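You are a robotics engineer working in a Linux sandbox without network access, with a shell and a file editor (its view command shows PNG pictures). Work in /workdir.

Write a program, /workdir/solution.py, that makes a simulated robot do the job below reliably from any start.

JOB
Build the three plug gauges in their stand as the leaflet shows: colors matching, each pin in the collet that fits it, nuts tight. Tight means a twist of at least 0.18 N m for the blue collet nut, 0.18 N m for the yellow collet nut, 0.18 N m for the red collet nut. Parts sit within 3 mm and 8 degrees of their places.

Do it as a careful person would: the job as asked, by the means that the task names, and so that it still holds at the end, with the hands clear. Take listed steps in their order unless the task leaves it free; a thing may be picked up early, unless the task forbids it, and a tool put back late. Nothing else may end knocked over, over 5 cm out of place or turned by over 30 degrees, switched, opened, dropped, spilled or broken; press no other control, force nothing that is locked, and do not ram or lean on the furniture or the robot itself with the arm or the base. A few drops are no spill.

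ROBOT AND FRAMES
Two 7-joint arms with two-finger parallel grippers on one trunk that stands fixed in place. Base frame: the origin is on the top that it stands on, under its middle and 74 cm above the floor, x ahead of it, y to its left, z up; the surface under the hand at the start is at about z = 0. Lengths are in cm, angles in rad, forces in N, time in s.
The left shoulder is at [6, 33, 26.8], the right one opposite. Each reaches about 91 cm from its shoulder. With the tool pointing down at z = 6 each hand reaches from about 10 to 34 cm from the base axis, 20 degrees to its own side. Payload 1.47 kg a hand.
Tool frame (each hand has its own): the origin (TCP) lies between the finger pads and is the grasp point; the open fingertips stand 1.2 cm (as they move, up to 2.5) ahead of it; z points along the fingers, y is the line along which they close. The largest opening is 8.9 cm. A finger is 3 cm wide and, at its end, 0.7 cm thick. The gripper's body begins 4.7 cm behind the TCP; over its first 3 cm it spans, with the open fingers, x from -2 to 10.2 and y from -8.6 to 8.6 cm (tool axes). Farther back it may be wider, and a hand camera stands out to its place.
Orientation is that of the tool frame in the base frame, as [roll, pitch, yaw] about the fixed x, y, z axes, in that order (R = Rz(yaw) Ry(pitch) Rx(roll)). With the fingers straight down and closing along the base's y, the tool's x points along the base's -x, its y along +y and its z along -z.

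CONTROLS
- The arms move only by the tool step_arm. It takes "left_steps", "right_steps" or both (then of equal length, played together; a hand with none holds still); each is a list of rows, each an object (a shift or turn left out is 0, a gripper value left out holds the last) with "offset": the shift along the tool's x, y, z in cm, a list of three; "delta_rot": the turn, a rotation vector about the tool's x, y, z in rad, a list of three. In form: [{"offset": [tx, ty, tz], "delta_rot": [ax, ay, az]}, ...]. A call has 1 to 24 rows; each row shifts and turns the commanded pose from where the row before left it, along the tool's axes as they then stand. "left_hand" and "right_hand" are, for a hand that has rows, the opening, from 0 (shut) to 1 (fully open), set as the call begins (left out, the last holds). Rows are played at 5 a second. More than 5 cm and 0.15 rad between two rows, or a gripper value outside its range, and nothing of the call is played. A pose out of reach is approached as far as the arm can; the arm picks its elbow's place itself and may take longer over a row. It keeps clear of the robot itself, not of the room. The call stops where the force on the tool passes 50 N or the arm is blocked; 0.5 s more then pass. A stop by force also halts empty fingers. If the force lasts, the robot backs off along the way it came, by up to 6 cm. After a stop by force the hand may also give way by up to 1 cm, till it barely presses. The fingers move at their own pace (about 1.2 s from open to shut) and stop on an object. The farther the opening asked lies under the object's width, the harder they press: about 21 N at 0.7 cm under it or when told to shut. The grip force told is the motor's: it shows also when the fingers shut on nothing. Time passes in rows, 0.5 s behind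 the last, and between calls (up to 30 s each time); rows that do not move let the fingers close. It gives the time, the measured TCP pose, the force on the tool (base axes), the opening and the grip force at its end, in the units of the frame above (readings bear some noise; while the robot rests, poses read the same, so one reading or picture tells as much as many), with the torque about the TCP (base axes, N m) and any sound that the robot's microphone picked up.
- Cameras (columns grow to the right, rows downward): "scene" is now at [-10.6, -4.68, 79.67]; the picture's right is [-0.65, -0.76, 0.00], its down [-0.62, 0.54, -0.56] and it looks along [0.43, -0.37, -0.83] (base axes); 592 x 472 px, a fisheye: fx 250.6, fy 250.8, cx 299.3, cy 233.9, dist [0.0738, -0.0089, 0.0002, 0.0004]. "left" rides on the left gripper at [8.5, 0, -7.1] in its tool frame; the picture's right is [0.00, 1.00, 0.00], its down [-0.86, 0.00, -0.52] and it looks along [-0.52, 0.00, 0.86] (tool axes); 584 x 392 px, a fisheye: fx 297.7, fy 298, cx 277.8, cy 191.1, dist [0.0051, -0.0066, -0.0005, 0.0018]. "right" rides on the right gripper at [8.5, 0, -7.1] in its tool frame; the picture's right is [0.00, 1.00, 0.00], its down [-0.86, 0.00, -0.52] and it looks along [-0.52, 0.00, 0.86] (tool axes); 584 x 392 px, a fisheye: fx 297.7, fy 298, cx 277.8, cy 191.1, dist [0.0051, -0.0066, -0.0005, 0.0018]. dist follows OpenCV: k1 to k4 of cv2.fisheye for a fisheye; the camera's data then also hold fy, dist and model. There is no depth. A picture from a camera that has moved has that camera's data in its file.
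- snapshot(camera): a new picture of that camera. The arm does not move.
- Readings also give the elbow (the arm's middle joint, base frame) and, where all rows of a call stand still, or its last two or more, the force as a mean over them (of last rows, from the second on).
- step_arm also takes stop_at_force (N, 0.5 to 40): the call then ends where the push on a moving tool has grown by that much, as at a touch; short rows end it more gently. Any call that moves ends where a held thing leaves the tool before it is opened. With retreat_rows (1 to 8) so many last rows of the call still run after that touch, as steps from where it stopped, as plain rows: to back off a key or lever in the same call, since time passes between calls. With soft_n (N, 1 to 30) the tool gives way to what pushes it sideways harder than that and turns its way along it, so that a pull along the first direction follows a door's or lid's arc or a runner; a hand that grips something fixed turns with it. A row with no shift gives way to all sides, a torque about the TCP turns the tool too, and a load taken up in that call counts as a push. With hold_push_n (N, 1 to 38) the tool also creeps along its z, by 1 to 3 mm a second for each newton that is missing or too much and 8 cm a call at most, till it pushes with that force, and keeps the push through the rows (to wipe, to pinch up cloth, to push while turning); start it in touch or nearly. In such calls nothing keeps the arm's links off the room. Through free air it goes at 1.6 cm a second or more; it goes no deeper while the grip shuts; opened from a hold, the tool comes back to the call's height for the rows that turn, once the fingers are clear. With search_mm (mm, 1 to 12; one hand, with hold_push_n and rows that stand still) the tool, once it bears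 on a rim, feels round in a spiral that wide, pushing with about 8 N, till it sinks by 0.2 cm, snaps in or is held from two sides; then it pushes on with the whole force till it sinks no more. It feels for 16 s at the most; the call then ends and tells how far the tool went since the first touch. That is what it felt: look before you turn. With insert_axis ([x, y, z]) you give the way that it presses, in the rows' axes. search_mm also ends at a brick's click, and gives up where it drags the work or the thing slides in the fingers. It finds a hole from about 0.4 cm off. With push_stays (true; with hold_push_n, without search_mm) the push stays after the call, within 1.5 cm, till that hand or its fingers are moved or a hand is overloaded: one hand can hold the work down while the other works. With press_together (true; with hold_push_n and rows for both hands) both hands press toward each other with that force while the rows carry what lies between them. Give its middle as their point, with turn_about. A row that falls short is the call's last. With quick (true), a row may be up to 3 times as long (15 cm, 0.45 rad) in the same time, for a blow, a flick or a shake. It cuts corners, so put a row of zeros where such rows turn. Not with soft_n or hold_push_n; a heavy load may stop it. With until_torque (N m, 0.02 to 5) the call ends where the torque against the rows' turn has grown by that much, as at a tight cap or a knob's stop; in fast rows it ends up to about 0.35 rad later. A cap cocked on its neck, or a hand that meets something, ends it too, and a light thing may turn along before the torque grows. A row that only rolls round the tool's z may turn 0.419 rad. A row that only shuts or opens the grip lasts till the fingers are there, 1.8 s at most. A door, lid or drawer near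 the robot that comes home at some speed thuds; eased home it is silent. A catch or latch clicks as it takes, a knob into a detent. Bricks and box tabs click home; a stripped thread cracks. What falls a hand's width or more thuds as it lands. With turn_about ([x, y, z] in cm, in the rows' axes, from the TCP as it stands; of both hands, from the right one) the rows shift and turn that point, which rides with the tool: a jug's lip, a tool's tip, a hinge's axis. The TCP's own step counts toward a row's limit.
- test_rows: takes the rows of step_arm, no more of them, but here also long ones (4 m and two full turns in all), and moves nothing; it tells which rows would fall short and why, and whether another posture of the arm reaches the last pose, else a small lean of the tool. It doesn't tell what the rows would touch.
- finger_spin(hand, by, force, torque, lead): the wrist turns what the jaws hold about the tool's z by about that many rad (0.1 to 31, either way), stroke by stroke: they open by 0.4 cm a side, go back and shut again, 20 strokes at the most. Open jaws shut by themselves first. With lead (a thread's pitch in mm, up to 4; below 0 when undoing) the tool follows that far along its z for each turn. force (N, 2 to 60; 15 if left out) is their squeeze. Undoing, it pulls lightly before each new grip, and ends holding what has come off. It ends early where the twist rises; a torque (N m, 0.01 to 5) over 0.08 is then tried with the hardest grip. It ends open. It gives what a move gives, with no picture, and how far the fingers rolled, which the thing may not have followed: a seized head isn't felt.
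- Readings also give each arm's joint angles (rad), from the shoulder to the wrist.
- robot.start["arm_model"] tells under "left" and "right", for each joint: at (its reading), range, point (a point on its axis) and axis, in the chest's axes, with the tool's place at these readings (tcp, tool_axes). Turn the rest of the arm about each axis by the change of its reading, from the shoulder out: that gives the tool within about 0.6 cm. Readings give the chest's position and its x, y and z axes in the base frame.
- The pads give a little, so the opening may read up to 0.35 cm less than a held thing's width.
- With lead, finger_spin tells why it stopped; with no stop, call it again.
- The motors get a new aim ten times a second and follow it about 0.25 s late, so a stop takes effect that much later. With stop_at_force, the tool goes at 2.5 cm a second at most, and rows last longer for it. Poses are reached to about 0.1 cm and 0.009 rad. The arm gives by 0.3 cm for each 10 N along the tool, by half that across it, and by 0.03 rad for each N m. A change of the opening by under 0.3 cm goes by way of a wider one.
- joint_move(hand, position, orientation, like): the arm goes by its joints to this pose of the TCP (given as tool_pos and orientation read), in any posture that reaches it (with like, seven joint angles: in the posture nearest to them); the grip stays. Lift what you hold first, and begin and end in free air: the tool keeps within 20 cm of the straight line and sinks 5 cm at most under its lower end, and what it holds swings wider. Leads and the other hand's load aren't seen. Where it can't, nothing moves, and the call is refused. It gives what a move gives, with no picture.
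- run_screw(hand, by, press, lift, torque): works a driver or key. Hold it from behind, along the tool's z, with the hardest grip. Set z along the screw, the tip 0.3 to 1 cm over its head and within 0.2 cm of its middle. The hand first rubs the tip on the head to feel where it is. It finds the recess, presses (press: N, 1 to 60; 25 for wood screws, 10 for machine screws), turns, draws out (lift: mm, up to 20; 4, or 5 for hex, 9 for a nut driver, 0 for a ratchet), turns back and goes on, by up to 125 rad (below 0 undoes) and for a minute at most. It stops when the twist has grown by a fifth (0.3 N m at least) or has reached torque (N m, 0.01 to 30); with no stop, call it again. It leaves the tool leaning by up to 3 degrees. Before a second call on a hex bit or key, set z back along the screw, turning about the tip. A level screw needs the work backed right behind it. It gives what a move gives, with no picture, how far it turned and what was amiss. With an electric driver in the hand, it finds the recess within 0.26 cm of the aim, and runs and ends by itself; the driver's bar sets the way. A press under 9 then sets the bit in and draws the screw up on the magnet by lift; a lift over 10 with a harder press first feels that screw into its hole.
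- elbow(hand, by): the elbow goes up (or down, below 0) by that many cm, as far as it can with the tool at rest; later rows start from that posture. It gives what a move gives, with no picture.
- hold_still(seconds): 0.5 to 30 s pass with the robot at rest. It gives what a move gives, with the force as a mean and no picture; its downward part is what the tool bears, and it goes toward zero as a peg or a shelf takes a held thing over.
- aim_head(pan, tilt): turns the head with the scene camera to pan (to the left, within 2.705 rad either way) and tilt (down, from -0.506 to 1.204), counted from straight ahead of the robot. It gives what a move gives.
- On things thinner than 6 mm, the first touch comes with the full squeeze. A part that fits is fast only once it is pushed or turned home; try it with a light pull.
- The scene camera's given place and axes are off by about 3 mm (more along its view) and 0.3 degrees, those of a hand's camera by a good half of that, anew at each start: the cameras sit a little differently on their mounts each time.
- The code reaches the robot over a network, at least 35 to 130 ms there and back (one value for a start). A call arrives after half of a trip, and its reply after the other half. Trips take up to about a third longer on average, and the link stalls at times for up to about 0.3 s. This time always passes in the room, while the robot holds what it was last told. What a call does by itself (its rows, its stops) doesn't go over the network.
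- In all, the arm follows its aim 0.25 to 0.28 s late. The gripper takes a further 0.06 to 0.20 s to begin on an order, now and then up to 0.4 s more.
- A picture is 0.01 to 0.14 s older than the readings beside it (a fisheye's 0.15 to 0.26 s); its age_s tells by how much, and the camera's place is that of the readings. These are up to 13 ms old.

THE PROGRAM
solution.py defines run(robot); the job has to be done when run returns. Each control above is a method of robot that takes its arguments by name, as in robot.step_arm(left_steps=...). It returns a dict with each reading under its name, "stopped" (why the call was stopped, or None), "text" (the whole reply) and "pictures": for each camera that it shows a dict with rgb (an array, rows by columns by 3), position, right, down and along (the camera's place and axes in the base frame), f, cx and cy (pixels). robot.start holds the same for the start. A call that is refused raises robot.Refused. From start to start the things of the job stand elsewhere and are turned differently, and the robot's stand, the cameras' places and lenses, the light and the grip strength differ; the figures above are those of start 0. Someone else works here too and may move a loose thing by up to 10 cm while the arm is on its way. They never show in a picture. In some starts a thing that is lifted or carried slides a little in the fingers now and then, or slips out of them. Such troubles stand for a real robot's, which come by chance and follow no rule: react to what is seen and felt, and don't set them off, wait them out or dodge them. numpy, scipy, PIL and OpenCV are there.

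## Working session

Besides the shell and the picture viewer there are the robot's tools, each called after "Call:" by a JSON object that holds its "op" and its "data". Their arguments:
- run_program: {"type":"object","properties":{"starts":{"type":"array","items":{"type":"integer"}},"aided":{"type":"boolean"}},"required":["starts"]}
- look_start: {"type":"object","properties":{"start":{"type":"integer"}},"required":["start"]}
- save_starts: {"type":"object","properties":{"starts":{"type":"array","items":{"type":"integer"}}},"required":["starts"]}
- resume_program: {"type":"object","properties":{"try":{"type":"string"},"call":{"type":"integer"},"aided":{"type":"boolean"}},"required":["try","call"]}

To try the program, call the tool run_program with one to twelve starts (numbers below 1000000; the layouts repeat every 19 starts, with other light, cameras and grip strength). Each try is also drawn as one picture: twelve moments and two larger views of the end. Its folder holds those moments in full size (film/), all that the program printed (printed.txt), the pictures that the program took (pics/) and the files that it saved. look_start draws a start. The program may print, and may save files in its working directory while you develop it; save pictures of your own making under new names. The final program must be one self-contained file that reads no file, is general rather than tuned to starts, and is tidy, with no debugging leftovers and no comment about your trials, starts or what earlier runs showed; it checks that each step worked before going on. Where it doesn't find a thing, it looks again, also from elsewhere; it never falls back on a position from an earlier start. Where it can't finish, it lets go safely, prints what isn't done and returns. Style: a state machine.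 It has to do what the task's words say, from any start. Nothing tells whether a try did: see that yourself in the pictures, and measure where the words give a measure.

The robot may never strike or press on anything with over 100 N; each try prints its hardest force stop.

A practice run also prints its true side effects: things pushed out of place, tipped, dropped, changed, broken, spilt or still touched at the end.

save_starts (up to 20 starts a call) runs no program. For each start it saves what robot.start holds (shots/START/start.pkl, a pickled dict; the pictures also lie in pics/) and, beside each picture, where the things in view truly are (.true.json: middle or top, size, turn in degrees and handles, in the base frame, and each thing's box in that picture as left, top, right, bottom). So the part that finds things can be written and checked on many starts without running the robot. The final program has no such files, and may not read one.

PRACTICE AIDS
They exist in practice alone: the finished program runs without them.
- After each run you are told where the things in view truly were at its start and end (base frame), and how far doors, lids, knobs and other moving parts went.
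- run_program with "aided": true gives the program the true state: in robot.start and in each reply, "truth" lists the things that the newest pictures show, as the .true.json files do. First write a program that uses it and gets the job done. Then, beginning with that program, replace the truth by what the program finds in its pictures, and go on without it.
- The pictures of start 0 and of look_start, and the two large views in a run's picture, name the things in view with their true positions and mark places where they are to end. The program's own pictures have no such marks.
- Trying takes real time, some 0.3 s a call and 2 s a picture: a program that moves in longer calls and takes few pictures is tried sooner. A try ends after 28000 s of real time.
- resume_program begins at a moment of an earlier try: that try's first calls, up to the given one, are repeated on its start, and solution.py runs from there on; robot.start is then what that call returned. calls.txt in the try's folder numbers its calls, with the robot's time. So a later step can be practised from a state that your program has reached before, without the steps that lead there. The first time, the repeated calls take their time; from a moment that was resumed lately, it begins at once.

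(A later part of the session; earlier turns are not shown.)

Call:
{"op": "run_program", "data": {"starts": [100,101,102,103,104,105,106,107,108,109,110,111], "aided": false}}

```text
start 100: the program ran to its end; ended at 944 s after 553 calls; force stops 0; side effects: none; picture: runs/022_start100/film.png
truly, at the start (base frame, cm): blue gauge handle middle [27.0, 3.4, 4.1], turned -29.0 degrees; blue collet middle [35.0, -24.9, 1.5], turned 82.0 degrees; thin gauge pin middle [30.1, -48.4, 3.7], turned -83.0 degrees; yellow gauge handle middle [21.1, -0.8, 4.1], turned 100.0 degrees; yellow collet middle [28.1, 21.9, 1.5], turned 51.0 degrees; medium gauge pin middle [29.0, -39.4, 3.7], turned -83.0 degrees; red gauge handle middle [19.5, 19.5, 4.1], turned 175.0 degrees; red collet middle [38.0, -19.1, 1.5], turned 84.0 degrees; thick gauge pin middle [29.5, -43.9, 3.7], turned -83.0 degrees; blue collet nut middle [17.7, -16.7, 1.2], turned 112.0 degrees; yellow collet nut middle [32.4, -31.9, 1.2], turned -65.0 degrees; red collet nut middle [34.3, -14.0, 1.2], turned 157.0 degrees; leaflet middle [56.1, -23.2, 13.3], turned -92.0 degrees; pin block middle [29.5, -43.9, 1.3], turned -83.0 degrees; mug middle [62.5, 30.0, 4.8], turned 50.0 degrees
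truly, at the end (base frame, cm): blue gauge handle middle [26.5, -7.0, 5.3], turned -30.0 degrees; blue collet middle [26.5, -7.0, 8.8], turned 59.0 degrees; thin gauge pin middle [26.5, -7.0, 10.4], turned -15.0 degrees; yellow gauge handle middle [26.5, -15.0, 5.3], turned 90.0 degrees; yellow collet middle [26.5, -15.0, 8.8], turned 53.0 degrees; medium gauge pin middle [26.5, -15.0, 10.4], turned -14.0 degrees; red gauge handle middle [26.5, -23.0, 5.3], turned -150.0 degrees; red collet middle [26.5, -23.0, 8.8], turned -30.0 degrees; thick gauge pin middle [26.5, -23.0, 10.4], turned -90.0 degrees; blue collet nut middle [26.5, -7.0, 9.5], turned -135.0 degrees; yellow collet nut middle [26.5, -15.0, 9.5], turned -47.0 degrees; red collet nut middle [26.5, -23.0, 9.5], turned -174.0 degrees; pin block middle [29.4, -43.8, 1.3], turned -83.0 degrees; leaflet middle [56.1, -23.2, 13.3], turned -92.0 degrees
All three gauges are built and their nuts are tight.

start 101: the program ran to its end; ended at 1058 s after 626 calls; force stops 0; side effects: none; picture: runs/022_start101/film.png
truly, at the start (base frame, cm): blue gauge handle middle [34.8, -5.9, 4.1], turned -14.0 degrees; blue collet middle [36.1, -10.5, 1.5], turned -174.0 degrees; thin gauge pin middle [28.8, -41.3, 3.7], turned -86.0 degrees; yellow gauge handle middle [29.4, -7.5, 4.1], turned 134.0 degrees; yellow collet middle [28.7, 25.5, 1.5], turned 137.0 degrees; medium gauge pin middle [28.2, -32.3, 3.7], turned -86.0 degrees; red gauge handle middle [39.7, 5.9, 4.1], turned -133.0 degrees; red collet middle [31.7, 7.2, 1.5], turned 69.0 degrees; thick gauge pin middle [28.5, -36.8, 3.7], turned -86.0 degrees; blue collet nut middle [28.1, -50.7, 1.2], turned -144.0 degrees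; yellow collet nut middle [38.4, -23.6, 1.2], turned 108.0 degrees; red collet nut middle [40.3, -31.1, 1.2], turned 25.0 degrees; leaflet middle [54.5, -2.3, 13.3], turned -86.0 degrees; calculator middle [56.5, -47.0, 1.0], turned -104.0 degrees; pin block middle [28.5, -36.8, 1.3], turned -86.0 degrees
truly, at the end (base frame, cm): blue gauge handle middle [21.5, 3.0, 5.3], turned -32.0 degrees; blue collet middle [21.5, 3.0, 8.8], turned 179.0 degrees; thin gauge pin middle [21.5, 3.0, 10.4], turned -38.0 degrees; yellow gauge handle middle [21.5, -5.0, 5.3], turned -150.0 degrees; yellow collet middle [21.5, -5.0, 8.8], turned 137.0 degrees; medium gauge pin middle [21.5, -5.0, 10.4], turned 164.0 degrees; red gauge handle middle [21.5, -13.0, 5.3], turned 150.0 degrees; red collet middle [21.5, -12.9, 8.8], turned 60.0 degrees; thick gauge pin middle [21.5, -12.9, 10.4], turned -89.0 degrees; blue collet nut middle [21.5, 3.0, 9.5], turned -117.0 degrees; yellow collet nut middle [21.5, -5.0, 9.5], turned 174.0 degrees; red collet nut middle [21.5, -13.0, 9.5], turned 42.0 degrees; pin block middle [28.7, -36.9, 1.3], turned -86.0 degrees; mug middle [57.5, 40.0, 4.8], turned 50.0 degrees; calculator middle [56.5, -47.0, 1.0], turned -104.0 degrees
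carry (blue pin): the right arm did not get there (stopped in row 20 (right hand): the held thing left the tool; the commanded pose is now the measured one)
All three gauges are built and their nuts are tight.

start 102: the program ran to its end; ended at 1077 s after 585 calls; force stops 0; side effects: none; picture: runs/022_start102/film.png
truly, at the start (base frame, cm): blue gauge handle middle [19.6, 26.5, 4.1], turned -155.0 degrees; blue collet middle [20.3, 4.3, 1.5], turned -145.0 degrees; thin gauge pin middle [43.3, -23.3, 3.7], turned -79.0 degrees; yellow gauge handle middle [16.3, -0.3, 4.1], turned -14.0 degrees; yellow collet middle [35.7, 12.6, 1.5], turned 50.0 degrees; medium gauge pin middle [41.5, -14.4, 3.7], turned -79.0 degrees; red gauge handle middle [27.9, 26.3, 4.1], turned -144.0 degrees; red collet middle [43.9, 4.9, 1.5], turned 10.0 degrees; thick gauge pin middle [42.4, -18.9, 3.7], turned -79.0 degrees; blue collet nut middle [31.9, -24.7, 1.2], turned 124.0 degrees; yellow collet nut middle [13.2, -7.1, 1.2], turned 22.0 degrees; red collet nut middle [42.5, -5.6, 1.2], turned 57.0 degrees; pin block middle [42.4, -18.9, 1.3], turned -79.0 degrees; leaflet middle [59.8, 2.1, 13.3], turned -90.0 degrees; mug middle [62.5, 40.0, 4.8], turned 50.0 degrees
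truly, at the end (base frame, cm): blue gauge handle middle [26.5, 3.0, 5.3], turned 28.0 degrees; blue collet middle [26.5, 3.0, 8.8], turned -152.0 degrees; thin gauge pin middle [26.4, 3.0, 10.4], turned 162.0 degrees; yellow gauge handle middle [26.5, -5.0, 5.3], turned -33.0 degrees; yellow collet middle [26.5, -5.0, 8.8], turned 42.0 degrees; medium gauge pin middle [26.5, -5.0, 10.4], turned 162.0 degrees; red gauge handle middle [26.5, -13.0, 5.3], turned -90.0 degrees; red collet middle [26.5, -13.0, 8.8], turned 68.0 degrees; thick gauge pin middle [26.5, -13.0, 10.4], turned -76.0 degrees; blue collet nut middle [26.5, 3.0, 9.5], turned 70.0 degrees; yellow collet nut middle [26.5, -5.0, 9.5], turned 74.0 degrees; red collet nut middle [26.5, -13.0, 9.5], turned 157.0 degrees; pin block middle [42.4, -18.8, 1.3], turned -79.0 degrees; mug middle [62.5, 40.0, 4.8], turned 50.0 degrees
carry (red collet): the left arm did not get there (stopped in row 18 (left hand): the held thing left the tool; the commanded pose is now the measured one)
make_room (yellow pin): no arm can take it
All three gauges are built and their nuts are tight.

start 103: the program ran to its end; ended at 925 s after 506 calls; force stops 0; side effects: none; picture: runs/022_start103/film.png
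truly, at the start (base frame, cm): blue gauge handle middle [29.8, 1.3, 4.1], turned 20.0 degrees; blue collet middle [23.8, 15.8, 1.5], turned 136.0 degrees; thin gauge pin middle [30.7, -39.0, 3.7], turned -115.0 degrees; yellow gauge handle middle [32.2, 8.1, 4.1], turned -173.0 degrees; yellow collet middle [21.7, 10.0, 1.5], turned 35.0 degrees; medium gauge pin middle [34.4, -30.9, 3.7], turned -115.0 degrees; red gauge handle middle [9.5, 15.3, 4.1], turned -149.0 degrees; red collet middle [31.3, -10.9, 1.5], turned 127.0 degrees; thick gauge pin middle [32.5, -35.0, 3.7], turned -115.0 degrees; blue collet nut middle [37.0, -11.1, 1.2], turned 38.0 degrees; yellow collet nut middle [32.6, -19.0, 1.2], turned 138.0 degrees; red collet nut middle [16.7, -38.6, 1.2], turned -112.0 degrees; leaflet middle [53.7, -14.2, 13.3], turned -87.0 degrees; pin block middle [32.5, -35.0, 1.3], turned -115.0 degrees; mug middle [57.5, 35.0, 4.8], turned 50.0 degrees
truly, at the end (base frame, cm): blue gauge handle middle [21.5, -2.0, 5.3], turned 149.0 degrees; blue collet middle [21.5, -2.0, 8.8], turned -76.0 degrees; thin gauge pin middle [21.5, -2.0, 10.4], turned 14.0 degrees; yellow gauge handle middle [21.5, -10.0, 5.3], turned -32.0 degrees; yellow collet middle [21.5, -10.0, 8.8], turned 29.0 degrees; medium gauge pin middle [21.5, -10.0, 10.4], turned -1.0 degrees; red gauge handle middle [21.5, -18.0, 5.3], turned -92.0 degrees; red collet middle [21.5, -18.0, 8.8], turned 125.0 degrees; thick gauge pin middle [21.5, -18.0, 10.4], turned -122.0 degrees; blue collet nut middle [21.5, -2.0, 9.5], turned -170.0 degrees; yellow collet nut middle [21.5, -10.0, 9.5], turned -111.0 degrees; red collet nut middle [21.5, -18.0, 9.5], turned -105.0 degrees; pin block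 middle [32.6, -34.9, 1.3], turned -115.0 degrees; mug middle [57.5, 35.0, 4.8], turned 50.0 degrees; calculator middle [56.5, -52.0, 1.0], turned -104.0 degrees
All three gauges are built and their nuts are tight.

start 104: the program ran to its end; ended at 993 s after 553 calls; force stops 0; side effects: none; picture: runs/022_start104/film.png
truly, at the start (base frame, cm): blue gauge handle middle [32.5, 17.4, 4.1], turned -13.0 degrees; blue collet middle [19.5, 18.9, 1.5], turned -153.0 degrees; thin gauge pin middle [25.5, -36.1, 3.7], turned -96.0 degrees; yellow gauge handle middle [40.4, -4.1, 4.1], turned -89.0 degrees; yellow collet middle [6.0, 22.4, 1.5], turned -31.0 degrees; medium gauge pin middle [26.4, -27.1, 3.7], turned -96.0 degrees; red gauge handle middle [22.1, 27.0, 4.1], turned -29.0 degrees; red collet middle [30.6, 9.8, 1.5], turned -60.0 degrees; thick gauge pin middle [25.9, -31.6, 3.7], turned -96.0 degrees; blue collet nut middle [39.4, -37.0, 1.2], turned -54.0 degrees; yellow collet nut middle [38.5, -14.8, 1.2], turned 60.0 degrees; red collet nut middle [16.5, -21.2, 1.2], turned -15.0 degrees; leaflet middle [54.5, -6.2, 13.3], turned -89.0 degrees; pin block middle [25.9, -31.6, 1.3], turned -96.0 degrees; mug middle [57.5, 45.0, 4.8], turned 50.0 degrees
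truly, at the end (base frame, cm): blue gauge handle middle [21.5, 8.0, 5.3], turned -33.0 degrees; thin gauge pin middle [21.5, 8.0, 10.4], turned -168.0 degrees; yellow gauge handle middle [21.5, 0.0, 5.3], turned 30.0 degrees; medium gauge pin middle [21.5, 0.0, 10.4], turned -166.0 degrees; red gauge handle middle [21.5, -8.0, 5.3], turned 89.0 degrees; thick gauge pin middle [21.5, -8.0, 10.4], turned 87.0 degrees; blue collet nut middle [21.5, 8.0, 9.5], turned -57.0 degrees; yellow collet nut middle [21.5, 0.0, 9.5], turned -160.0 degrees; red collet nut middle [21.5, -8.0, 9.5], turned -52.0 degrees; pin block middle [26.0, -31.6, 1.3], turned -96.0 degrees; mug middle [57.5, 45.0, 4.8], turned 50.0 degrees; calculator middle [56.5, -42.0, 1.0], turned -104.0 degrees
All three gauges are built and their nuts are tight.

start 105: the program ran to its end; ended at 1008 s after 560 calls; force stops 0; side effects: none; picture: runs/022_start105/film.png
truly, at the start (base frame, cm): blue gauge handle middle [30.4, 23.9, 4.1], turned -26.0 degrees; blue collet middle [34.9, 6.0, 1.5], turned -93.0 degrees; thin gauge pin middle [29.0, -34.2, 3.7], turned -115.0 degrees; yellow gauge handle middle [14.6, 12.7, 4.1], turned -57.0 degrees; yellow collet middle [14.3, 17.5, 1.5], turned 38.0 degrees; medium gauge pin middle [32.8, -26.0, 3.7], turned -115.0 degrees; red gauge handle middle [28.9, 13.8, 4.1], turned 107.0 degrees; red collet middle [38.4, 26.2, 1.5], turned 125.0 degrees; thick gauge pin middle [30.9, -30.1, 3.7], turned -115.0 degrees; blue collet nut middle [40.2, -23.5, 1.2], turned 53.0 degrees; yellow collet nut middle [36.4, -12.9, 1.2], turned -20.0 degrees; red collet nut middle [25.6, -47.7, 1.2], turned 91.0 degrees; leaflet middle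 [60.3, 0.8, 13.3], turned -91.0 degrees; pin block middle [30.9, -30.1, 1.3], turned -115.0 degrees; mug middle [62.5, 40.0, 4.8], turned 50.0 degrees
truly, at the end (base frame, cm): blue gauge handle middle [26.5, 3.0, 5.3], turned -30.0 degrees; blue collet middle [26.4, 3.0, 8.8], turned -90.0 degrees; thin gauge pin middle [26.4, 3.0, 10.4], turned 17.0 degrees; yellow gauge handle middle [26.5, -5.0, 5.3], turned -90.0 degrees; yellow collet middle [26.5, -5.0, 8.8], turned -148.0 degrees; medium gauge pin middle [26.5, -5.0, 10.4], turned 16.0 degrees; red gauge handle middle [26.5, -13.0, 5.3], turned 148.0 degrees; red collet middle [26.5, -13.0, 8.8], turned 118.0 degrees; thick gauge pin middle [26.5, -13.0, 10.4], turned -121.0 degrees; blue collet nut middle [26.5, 3.0, 9.5], turned 76.0 degrees; yellow collet nut middle [26.5, -5.0, 9.5], turned 11.0 degrees; red collet nut middle [26.5, -13.0, 9.5], turned 110.0 degrees; pin block middle [30.9, -30.0, 1.3], turned -115.0 degrees; mug middle [62.5, 40.0, 4.8], turned 50.0 degrees
All three gauges are built and their nuts are tight.

start 106: the program ran to its end; ended at 992 s after 539 calls; force stops 0; side effects: none; picture: runs/022_start106/film.png
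truly, at the start (base frame, cm): blue gauge handle middle [34.9, 43.6, 4.1], turned 96.0 degrees; blue collet middle [44.2, 18.7, 1.5], turned 100.0 degrees; thin gauge pin middle [27.1, -24.6, 3.7], turned -101.0 degrees; yellow gauge handle middle [38.2, 4.5, 4.1], turned -144.0 degrees; yellow collet middle [13.4, 7.7, 1.5], turned -79.0 degrees; medium gauge pin middle [28.8, -15.7, 3.7], turned -101.0 degrees; red gauge handle middle [15.4, 13.1, 4.1], turned 167.0 degrees; red collet middle [13.0, 42.9, 1.5], turned 10.0 degrees; thick gauge pin middle [28.0, -20.2, 3.7], turned -101.0 degrees; blue collet nut middle [34.9, -36.3, 1.2], turned -146.0 degrees; yellow collet nut middle [34.0, -4.7, 1.2], turned -112.0 degrees; red collet nut middle [36.1, 11.1, 1.2], turned -72.0 degrees; leaflet middle [59.5, 14.2, 13.3], turned -85.0 degrees; pin block middle [28.0, -20.2, 1.3], turned -101.0 degrees; mug middle [62.5, 50.0, 4.8], turned 50.0 degrees
truly, at the end (base frame, cm): blue gauge handle middle [26.5, 13.0, 5.3], turned 90.0 degrees; blue collet middle [26.5, 13.0, 8.8], turned -119.0 degrees; thin gauge pin middle [26.5, 13.1, 10.4], turned 17.0 degrees; yellow gauge handle middle [26.5, 5.0, 5.3], turned -90.0 degrees; yellow collet middle [26.5, 5.0, 8.8], turned -86.0 degrees; medium gauge pin middle [26.6, 5.0, 10.4], turned 13.0 degrees; red gauge handle middle [26.5, -3.0, 5.3], turned 29.0 degrees; red collet middle [26.5, -3.0, 8.8], turned 149.0 degrees; thick gauge pin middle [26.5, -3.0, 10.4], turned 105.0 degrees; blue collet nut middle [26.5, 13.0, 9.5], turned -121.0 degrees; yellow collet nut middle [26.5, 5.0, 9.5], turned -79.0 degrees; red collet nut middle [26.5, -3.0, 9.5], turned -48.0 degrees; pin block middle [27.9, -20.3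, 1.3], turned -101.0 degrees; mug middle [62.5, 50.0, 4.8], turned 50.0 degrees
All three gauges are built and their nuts are tight.

start 107: the program ran to its end; ended at 1002 s after 539 calls; force stops 0; side effects: none; picture: runs/022_start107/film.png
truly, at the start (base frame, cm): blue gauge handle middle [22.2, 31.7, 4.1], turned -166.0 degrees; blue collet middle [15.1, 16.2, 1.5], turned -15.0 degrees; thin gauge pin middle [37.5, -23.5, 3.7], turned -119.0 degrees; yellow gauge handle middle [38.7, 10.3, 4.1], turned -57.0 degrees; yellow collet middle [27.6, 26.8, 1.5], turned 61.0 degrees; medium gauge pin middle [41.8, -15.6, 3.7], turned -119.0 degrees; red gauge handle middle [37.9, -0.1, 4.1], turned 27.0 degrees; red collet middle [31.6, 10.5, 1.5], turned -111.0 degrees; thick gauge pin middle [39.7, -19.5, 3.7], turned -119.0 degrees; blue collet nut middle [36.5, -40.7, 1.2], turned -123.0 degrees; yellow collet nut middle [36.7, -5.9, 1.2], turned -35.0 degrees; red collet nut middle [25.3, -35.2, 1.2], turned -94.0 degrees; pin block middle [39.7, -19.5, 1.3], turned -119.0 degrees; leaflet middle [59.9, 5.7, 13.3], turned -88.0 degrees; calculator middle [61.5, -47.0, 1.0], turned -104.0 degrees
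truly, at the end (base frame, cm): blue gauge handle middle [26.5, 3.0, 5.3], turned -151.0 degrees; blue collet middle [26.5, 3.0, 8.8], turned -17.0 degrees; thin gauge pin middle [26.5, 3.0, 10.4], turned 19.0 degrees; yellow gauge handle middle [26.5, -5.0, 5.3], turned 30.0 degrees; yellow collet middle [26.6, -5.0, 8.8], turned 61.0 degrees; medium gauge pin middle [26.6, -5.0, 10.4], turned 13.0 degrees; red gauge handle middle [26.5, -13.0, 5.3], turned -91.0 degrees; red collet middle [26.5, -13.0, 8.8], turned 48.0 degrees; thick gauge pin middle [26.5, -13.0, 10.4], turned -120.0 degrees; blue collet nut middle [26.5, 3.0, 9.5], turned -107.0 degrees; yellow collet nut middle [26.5, -5.0, 9.5], turned -13.0 degrees; red collet nut middle [26.5, -13.0, 9.5], turned -138.0 degrees; pin block middle [39.7, -19.4, 1.3], turned -119.0 degrees; mug middle [62.5, 40.0, 4.8], turned 50.0 degrees
All three gauges are built and their nuts are tight.

start 108: the program ran to its end; ended at 970 s after 558 calls; force stops 0; side effects: none; picture: runs/022_start108/film.png
truly, at the start (base frame, cm): blue gauge handle middle [36.4, 0.7, 4.1], turned -159.0 degrees; blue collet middle [13.7, 25.6, 1.5], turned -145.0 degrees; thin gauge pin middle [33.2, -29.1, 3.7], turned -108.0 degrees; yellow gauge handle middle [42.7, 41.7, 4.1], turned -92.0 degrees; yellow collet middle [41.3, 32.6, 1.5], turned -9.0 degrees; medium gauge pin middle [35.9, -20.6, 3.7], turned -108.0 degrees; red gauge handle middle [31.7, 33.5, 4.1], turned -140.0 degrees; red collet middle [45.4, 16.5, 1.5], turned 59.0 degrees; thick gauge pin middle [34.5, -24.9, 3.7], turned -108.0 degrees; blue collet nut middle [39.1, 9.4, 1.2], turned -167.0 degrees; yellow collet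 nut middle [7.0, -10.1, 1.2], turned -27.0 degrees; red collet nut middle [16.6, -23.6, 1.2], turned -11.0 degrees; leaflet middle [59.9, 4.3, 13.3], turned -85.0 degrees; pin block middle [34.5, -24.9, 1.3], turned -108.0 degrees; mug middle [62.5, 50.0, 4.8], turned 50.0 degrees
truly, at the end (base frame, cm): blue gauge handle middle [26.5, 13.0, 5.3], turned -151.0 degrees; blue collet middle [26.5, 13.0, 8.8], turned 74.0 degrees; thin gauge pin middle [26.5, 13.0, 10.4], turned 13.0 degrees; yellow gauge handle middle [26.5, 5.0, 5.3], turned -151.0 degrees; medium gauge pin middle [26.4, 5.0, 10.4], turned -163.0 degrees; red gauge handle middle [26.5, -3.0, 5.3], turned 148.0 degrees; thick gauge pin middle [26.5, -3.0, 10.4], turned -109.0 degrees; blue collet nut middle [26.5, 13.0, 9.5], turned -54.0 degrees; yellow collet nut middle [26.5, 5.0, 9.5], turned -33.0 degrees; red collet nut middle [26.5, -3.0, 9.5], turned -79.0 degrees; pin block middle [34.5, -24.9, 1.3], turned -108.0 degrees; mug middle [62.5, 50.0, 4.8], turned 50.0 degrees
All three gauges are built and their nuts are tight.

start 109: the program ran to its end; ended at 918 s after 511 calls; force stops 0; side effects: none; picture: runs/022_start109/film.png
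truly, at the start (base frame, cm): blue gauge handle middle [27.3, 16.7, 4.1], turned -55.0 degrees; blue collet middle [19.2, 37.4, 1.5], turned -135.0 degrees; thin gauge pin middle [26.5, -25.2, 3.7], turned -83.0 degrees; yellow gauge handle middle [8.6, 10.4, 4.1], turned 112.0 degrees; yellow collet middle [36.8, 32.6, 1.5], turned -73.0 degrees; medium gauge pin middle [25.4, -16.3, 3.7], turned -83.0 degrees; red gauge handle middle [34.4, 18.1, 4.1], turned 100.0 degrees; red collet middle [22.2, 50.8, 1.5], turned 130.0 degrees; thick gauge pin middle [26.0, -20.8, 3.7], turned -83.0 degrees; blue collet nut middle [21.8, 10.2, 1.2], turned 134.0 degrees; yellow collet nut middle [28.2, 7.0, 1.2], turned 31.0 degrees; red collet nut middle [14.9, -24.1, 1.2], turned 163.0 degrees; leaflet middle [48.6, 5.7, 13.3], turned -90.0 degrees; mug middle [52.5, 55.0, 4.8], turned 50.0 degrees; pin block middle [26.0, -20.8, 1.3], turned -83.0 degrees
truly, at the end (base frame, cm): blue gauge handle middle [16.5, 18.0, 5.3], turned -30.0 degrees; blue collet middle [16.5, 18.0, 8.8], turned -163.0 degrees; thin gauge pin middle [16.5, 18.0, 10.4], turned 168.0 degrees; yellow gauge handle middle [16.5, 10.0, 5.3], turned 90.0 degrees; medium gauge pin middle [16.5, 10.0, 10.4], turned -14.0 degrees; red gauge handle middle [16.5, 2.0, 5.3], turned 30.0 degrees; thick gauge pin middle [16.5, 2.1, 10.4], turned 91.0 degrees; blue collet nut middle [16.5, 18.0, 9.5], turned 141.0 degrees; yellow collet nut middle [16.5, 10.0, 9.5], turned 142.0 degrees; red collet nut middle [16.5, 2.0, 9.5], turned 56.0 degrees; mug middle [52.5, 55.0, 4.8], turned 50.0 degrees; pin block middle [25.9, -20.8, 1.3], turned -83.0 degrees; calculator middle [51.5, -32.0, 1.0], turned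 -104.0 degrees
All three gauges are built and their nuts are tight.

start 110: the program ran to its end; ended at 954 s after 549 calls; force stops 0; side effects: none; picture: runs/022_start110/film.png
truly, at the start (base frame, cm): blue gauge handle middle [13.6, 20.2, 4.1], turned -162.0 degrees; blue collet middle [20.7, 7.3, 1.5], turned 64.0 degrees; thin gauge pin middle [23.1, -32.0, 3.7], turned -111.0 degrees; yellow gauge handle middle [33.1, 24.0, 4.1], turned -7.0 degrees; yellow collet middle [20.2, 24.2, 1.5], turned 81.0 degrees; medium gauge pin middle [26.3, -23.5, 3.7], turned -111.0 degrees; red gauge handle middle [19.3, 17.3, 4.1], turned 36.0 degrees; red collet middle [44.6, 3.1, 1.5], turned -103.0 degrees; thick gauge pin middle [24.7, -27.7, 3.7], turned -111.0 degrees; blue collet nut middle [43.0, -7.7, 1.2], turned 70.0 degrees; yellow collet nut middle [54.6, -22.5, 1.2], turned -32.0 degrees; red collet nut middle [47.0, -26.1, 1.2], turned -73.0 degrees; mug middle [62.5, 45.0, 4.8], turned 50.0 degrees; leaflet middle [57.8, 10.8, 13.3], turned -89.0 degrees
truly, at the end (base frame, cm): blue gauge handle middle [26.5, 8.0, 5.3], turned -91.0 degrees; blue collet middle [26.5, 8.0, 8.8], turned 55.0 degrees; thin gauge pin middle [26.5, 8.0, 10.4], turned 26.0 degrees; yellow gauge handle middle [26.5, 0.0, 5.3], turned 28.0 degrees; yellow collet middle [26.5, 0.0, 8.8], turned 88.0 degrees; medium gauge pin middle [26.5, 0.0, 10.4], turned 12.0 degrees; red gauge handle middle [26.5, -8.0, 5.3], turned -89.0 degrees; red collet middle [26.5, -8.0, 8.8], turned 91.0 degrees; thick gauge pin middle [26.5, -8.0, 10.4], turned 75.0 degrees; blue collet nut middle [26.5, 8.0, 9.5], turned -55.0 degrees; yellow collet nut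 middle [26.5, 0.0, 9.5], turned -12.0 degrees; red collet nut middle [26.5, -8.0, 9.5], turned -48.0 degrees; pin block middle [24.7, -27.7, 1.3], turned -111.0 degrees; mug middle [62.5, 45.0, 4.8], turned 50.0 degrees
All three gauges are built and their nuts are tight.

start 111: the program ran to its end; ended at 972 s after 549 calls; force stops 0; side effects: none; picture: runs/022_start111/film.png
truly, at the start (base frame, cm): blue gauge handle middle [5.3, -8.2, 4.1], turned 37.0 degrees; blue collet middle [9.6, 9.3, 1.5], turned -164.0 degrees; thin gauge pin middle [36.6, -53.4, 3.7], turned -78.0 degrees; yellow gauge handle middle [37.6, -27.9, 4.1], turned -171.0 degrees; yellow collet middle [41.9, -20.6, 1.5], turned 46.0 degrees; medium gauge pin middle [34.7, -44.7, 3.7], turned -78.0 degrees; red gauge handle middle [28.5, 0.9, 4.1], turned 134.0 degrees; red collet middle [36.8, 1.3, 1.5], turned -21.0 degrees; thick gauge pin middle [35.7, -49.0, 3.7], turned -78.0 degrees; blue collet nut middle [26.7, -43.2, 1.2], turned -121.0 degrees; yellow collet nut middle [41.5, -63.2, 1.2], turned -164.0 degrees; red collet nut middle [25.4, -66.4, 1.2], turned -119.0 degrees; leaflet middle [57.8, -24.5, 13.3], turned -83.0 degrees; mug middle [62.5, 20.0, 4.8], turned 50.0 degrees; pin block middle [35.7, -49.0, 1.3], turned -78.0 degrees
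truly, at the end (base frame, cm): blue gauge handle middle [26.5, -17.0, 5.3], turned 89.0 degrees; blue collet middle [26.5, -17.0, 8.8], turned 148.0 degrees; thin gauge pin middle [26.5, -17.0, 10.4], turned -20.0 degrees; yellow gauge handle middle [26.5, -25.0, 5.3], turned -91.0 degrees; yellow collet middle [26.5, -25.0, 8.8], turned -92.0 degrees; medium gauge pin middle [26.5, -25.0, 10.4], turned -17.0 degrees; red gauge handle middle [26.5, -33.0, 5.3], turned 88.0 degrees; red collet middle [26.5, -33.0, 8.8], turned -32.0 degrees; thick gauge pin middle [26.5, -33.0, 10.4], turned -78.0 degrees; blue collet nut middle [26.5, -17.0, 9.5], turned -98.0 degrees; yellow collet nut middle [26.5, -25.0, 9.5], turned -68.0 degrees; red collet nut middle [26.5, -33.0, 9.5], turned 172.0 degrees; pin block middle [35.6, -49.1, 1.3], turned -78.0 degrees; leaflet middle [57.8, -24.5, 13.3], turned -83.0 degrees
All three gauges are built and their nuts are tight.
```

View /workdir/runs/022_start101/film.png

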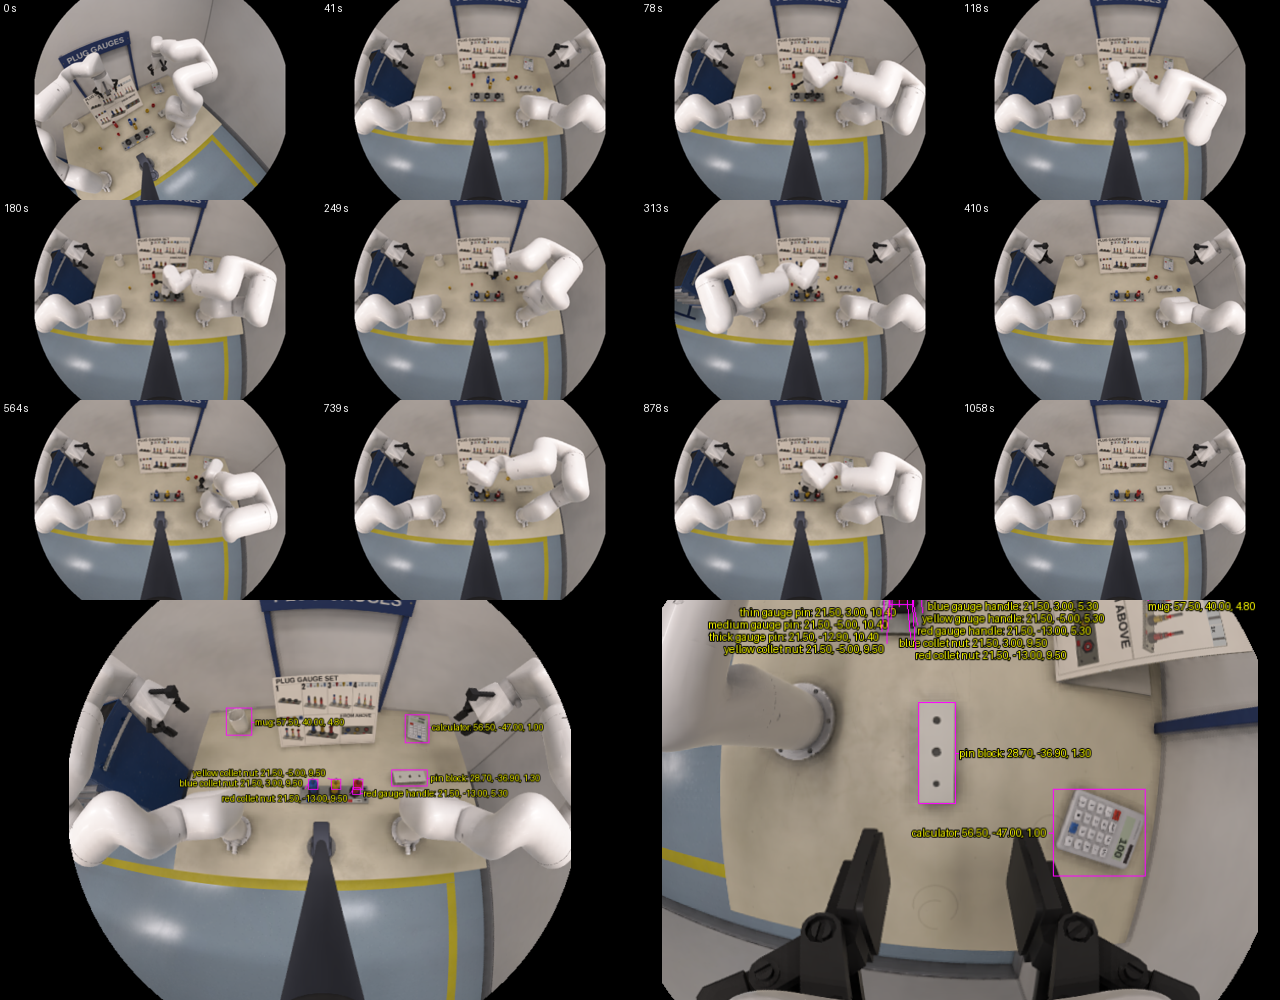

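View /workdir/runs/022_start102/film.png

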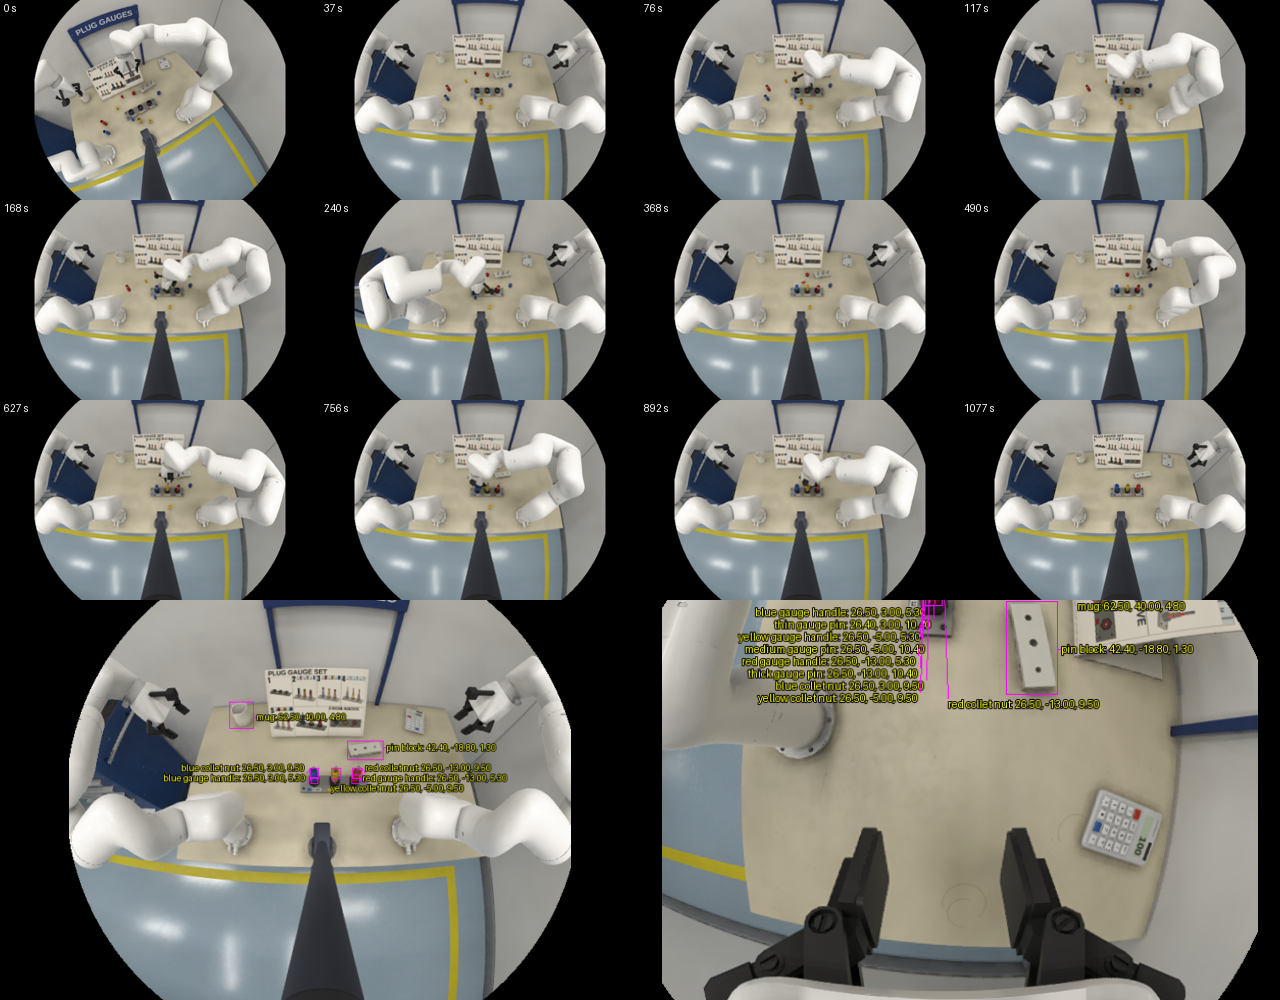

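```bash
cd /workdir && ls runs/022_start102 && cat runs/022_start102/printed.txt && grep -c . runs/022_start102/calls.txt && grep -n "finger_spin" runs/022_start102/calls.txt | cut -c1-400
```

```text
calls.txt
film
film.png
pics
printed.txt
solution.py
carry (red collet): the left arm did not get there (stopped in row 18 (left hand): the held thing left the tool; the commanded pose is now the measured one)
make_room (yellow pin): no arm can take it
All three gauges are built and their nuts are tight.
585
491:491 755.5 s finger_spin
492:492 793.5 s finger_spin
534:534 892.4 s finger_spin
535:535 930.3 s finger_spin
576:576 1027.7 s finger_spin
577:577 1065.6 s finger_spin
```

```bash
cd /workdir; awk '{print $1,$2,$4}' runs/022_start102/calls.txt | sed -n 225,400p | awk '{if($3==p){n++}else{if(p)printf "%s-%s x%d @%s | ", s,p,n,t; p=$3;n=1;s=$1;t=$2}}END{print s,p,n}'; ls runs/022_start102/pics | grep png | tr '\n' ' '
```

```text
225-step_arm x5 @316.0 | 230-test_rows x1 @321.3 | 231-step_arm x7 @323.1 | 238-test_rows x2 @333.8 | 240-step_arm x2 @339.7 | 242-snapshot x1 @340.8 | 243-step_arm x2 @342.4 | 245-snapshot x1 @343.5 | 246-step_arm x9 @345.0 | 255-snapshot x1 @355.4 | 256-test_rows x1 @356.0 | 257-step_arm x2 @360.0 | 259-test_rows x1 @362.3 | 260-step_arm x1 @367.3 | 261-joint_move x1 @368.5 | 262-aim_head x1 @369.6 | 263-hold_still x1 @370.7 | 264-snapshot x1 @370.8 | 265-step_arm x1 @371.8 | 266-snapshot x1 @371.9 | 267-step_arm x1 @372.9 | 268-snapshot x1 @373.0 | 269-test_rows x1 @373.1 | 270-step_arm x2 @376.4 | 272-snapshot x1 @377.5 | 273-test_rows x1 @377.6 | 274-step_arm x1 @381.4 | 275-test_rows x1 @381.5 | 276-step_arm x2 @384.9 | 278-snapshot x1 @386.0 | 279-test_rows x1 @386.1 | 280-step_arm x1 @389.7 | 281-test_rows x1 @392.0 | 282-step_arm x2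 @397.2 | 284-snapshot x1 @398.4 | 285-test_rows x1 @398.5 | 286-step_arm x3 @403.9 | 289-snapshot x1 @406.2 | 290-test_rows x1 @406.3 | 291-step_arm x2 @409.7 | 293-snapshot x1 @410.8 | 294-test_rows x2 @415.7 | 296-step_arm x2 @421.6 | 298-snapshot x1 @422.7 | 299-step_arm x2 @424.2 | 301-snapshot x1 @425.4 | 302-step_arm x7 @426.9 | 309-snapshot x1 @435.6 | 310-test_rows x1 @436.2 | 311-step_arm x2 @440.9 | 313-snapshot x1 @442.0 | 314-step_arm x10 @443.5 | 324-test_rows x1 @455.5 | 325-step_arm x7 @460.9 | 332-test_rows x2 @470.8 | 334-step_arm x2 @475.3 | 336-snapshot x1 @476.4 | 337-test_rows x2 @481.8 | 339-step_arm x2 @484.9 | 341-snapshot x1 @486.0 | 342-step_arm x2 @487.6 | 344-snapshot x1 @488.7 | 345-step_arm x8 @490.2 | 353-snapshot x1 @499.9 | 354-test_rows x1 @500.6 | 355-step_arm x4 @506.1 | 359-snapshot x1 @511.4 | 360-step_arm x9 @512.8 | 369-snapshot x1 @525.6 | 370-step_arm x1 @556.6 | 371-test_rows x1 @556.8 | 372-step_arm x1 @561.4 | 373-aim_head x1 @562.5 | 374-hold_still x1 @563.7 | 375-snapshot x1 @563.8 | 376-step_arm x1 @564.8 | 377-snapshot x1 @564.9 | 378-step_arm x1 @565.9 | 379-snapshot x1 @566.0 | 380-test_rows x1 @566.1 | 381-step_arm x2 @569.4 | 383-snapshot x1 @570.5 | 384-test_rows x1 @570.6 | 385-step_arm x1 @574.2 | 386-test_rows x1 @574.3 | 387-step_arm x2 @577.5 | 389-snapshot x1 @578.7 | 390-test_rows x1 @578.8 | 391-step_arm x1 @582.4 | 392-test_rows x2 @584.3 | 394-step_arm x2 @589.0 | 396-snapshot x1 @590.1 | 397-test_rows x2 @590.8 | 399 step_arm 2
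000_left.png 000_right.png 000_scene.png 009_scene.png 011_left.png 013_right.png 018_left.png 024_right.png 031_left.png 036_left.png 040_left.png 045_left.png 055_right.png 060_right.png 064_right.png 069_right.png 076_right.png 079_right.png 088_right.png 095_right.png 107_right.png 112_right.png 118_right.png 121_right.png 131_right.png 136_right.png 146_right.png 156_left.png 159_left.png 168_left.png 174_left.png 189_left.png 196_left.png 199_left.png 207_left.png 211_left.png 236_left.png 239_left.png 248_left.png 252_left.png 277_left.png 280_left.png 291_left.png 301_scene.png 303_left.png 305_right.png 309_left.png 315_right.png 322_right.png 327_right.png 331_right.png 337_right.png 340_right.png 348_right.png 353_right.png 377_right.png 382_right.png 385_right.png 395_right.png 401_right.png 412_right.png 419_scene.png 421_left.png 423_right.png 427_left.png 433_right.png 440_right.png 445_right.png 449_right.png 457_right.png 461_right.png 471_right.png 477_right.png 480_right.png 487_right.png 491_right.png 501_right.png 506_right.png 509_right.png 517_right.png 521_right.png 533_right.png 546_right.png 551_right.png 554_right.png 562_right.png 566_right.png 580_right.png 591_right.png 597_right.png 600_right.png 607_right.png 611_right.png 624_right.png 635_right.png 
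```

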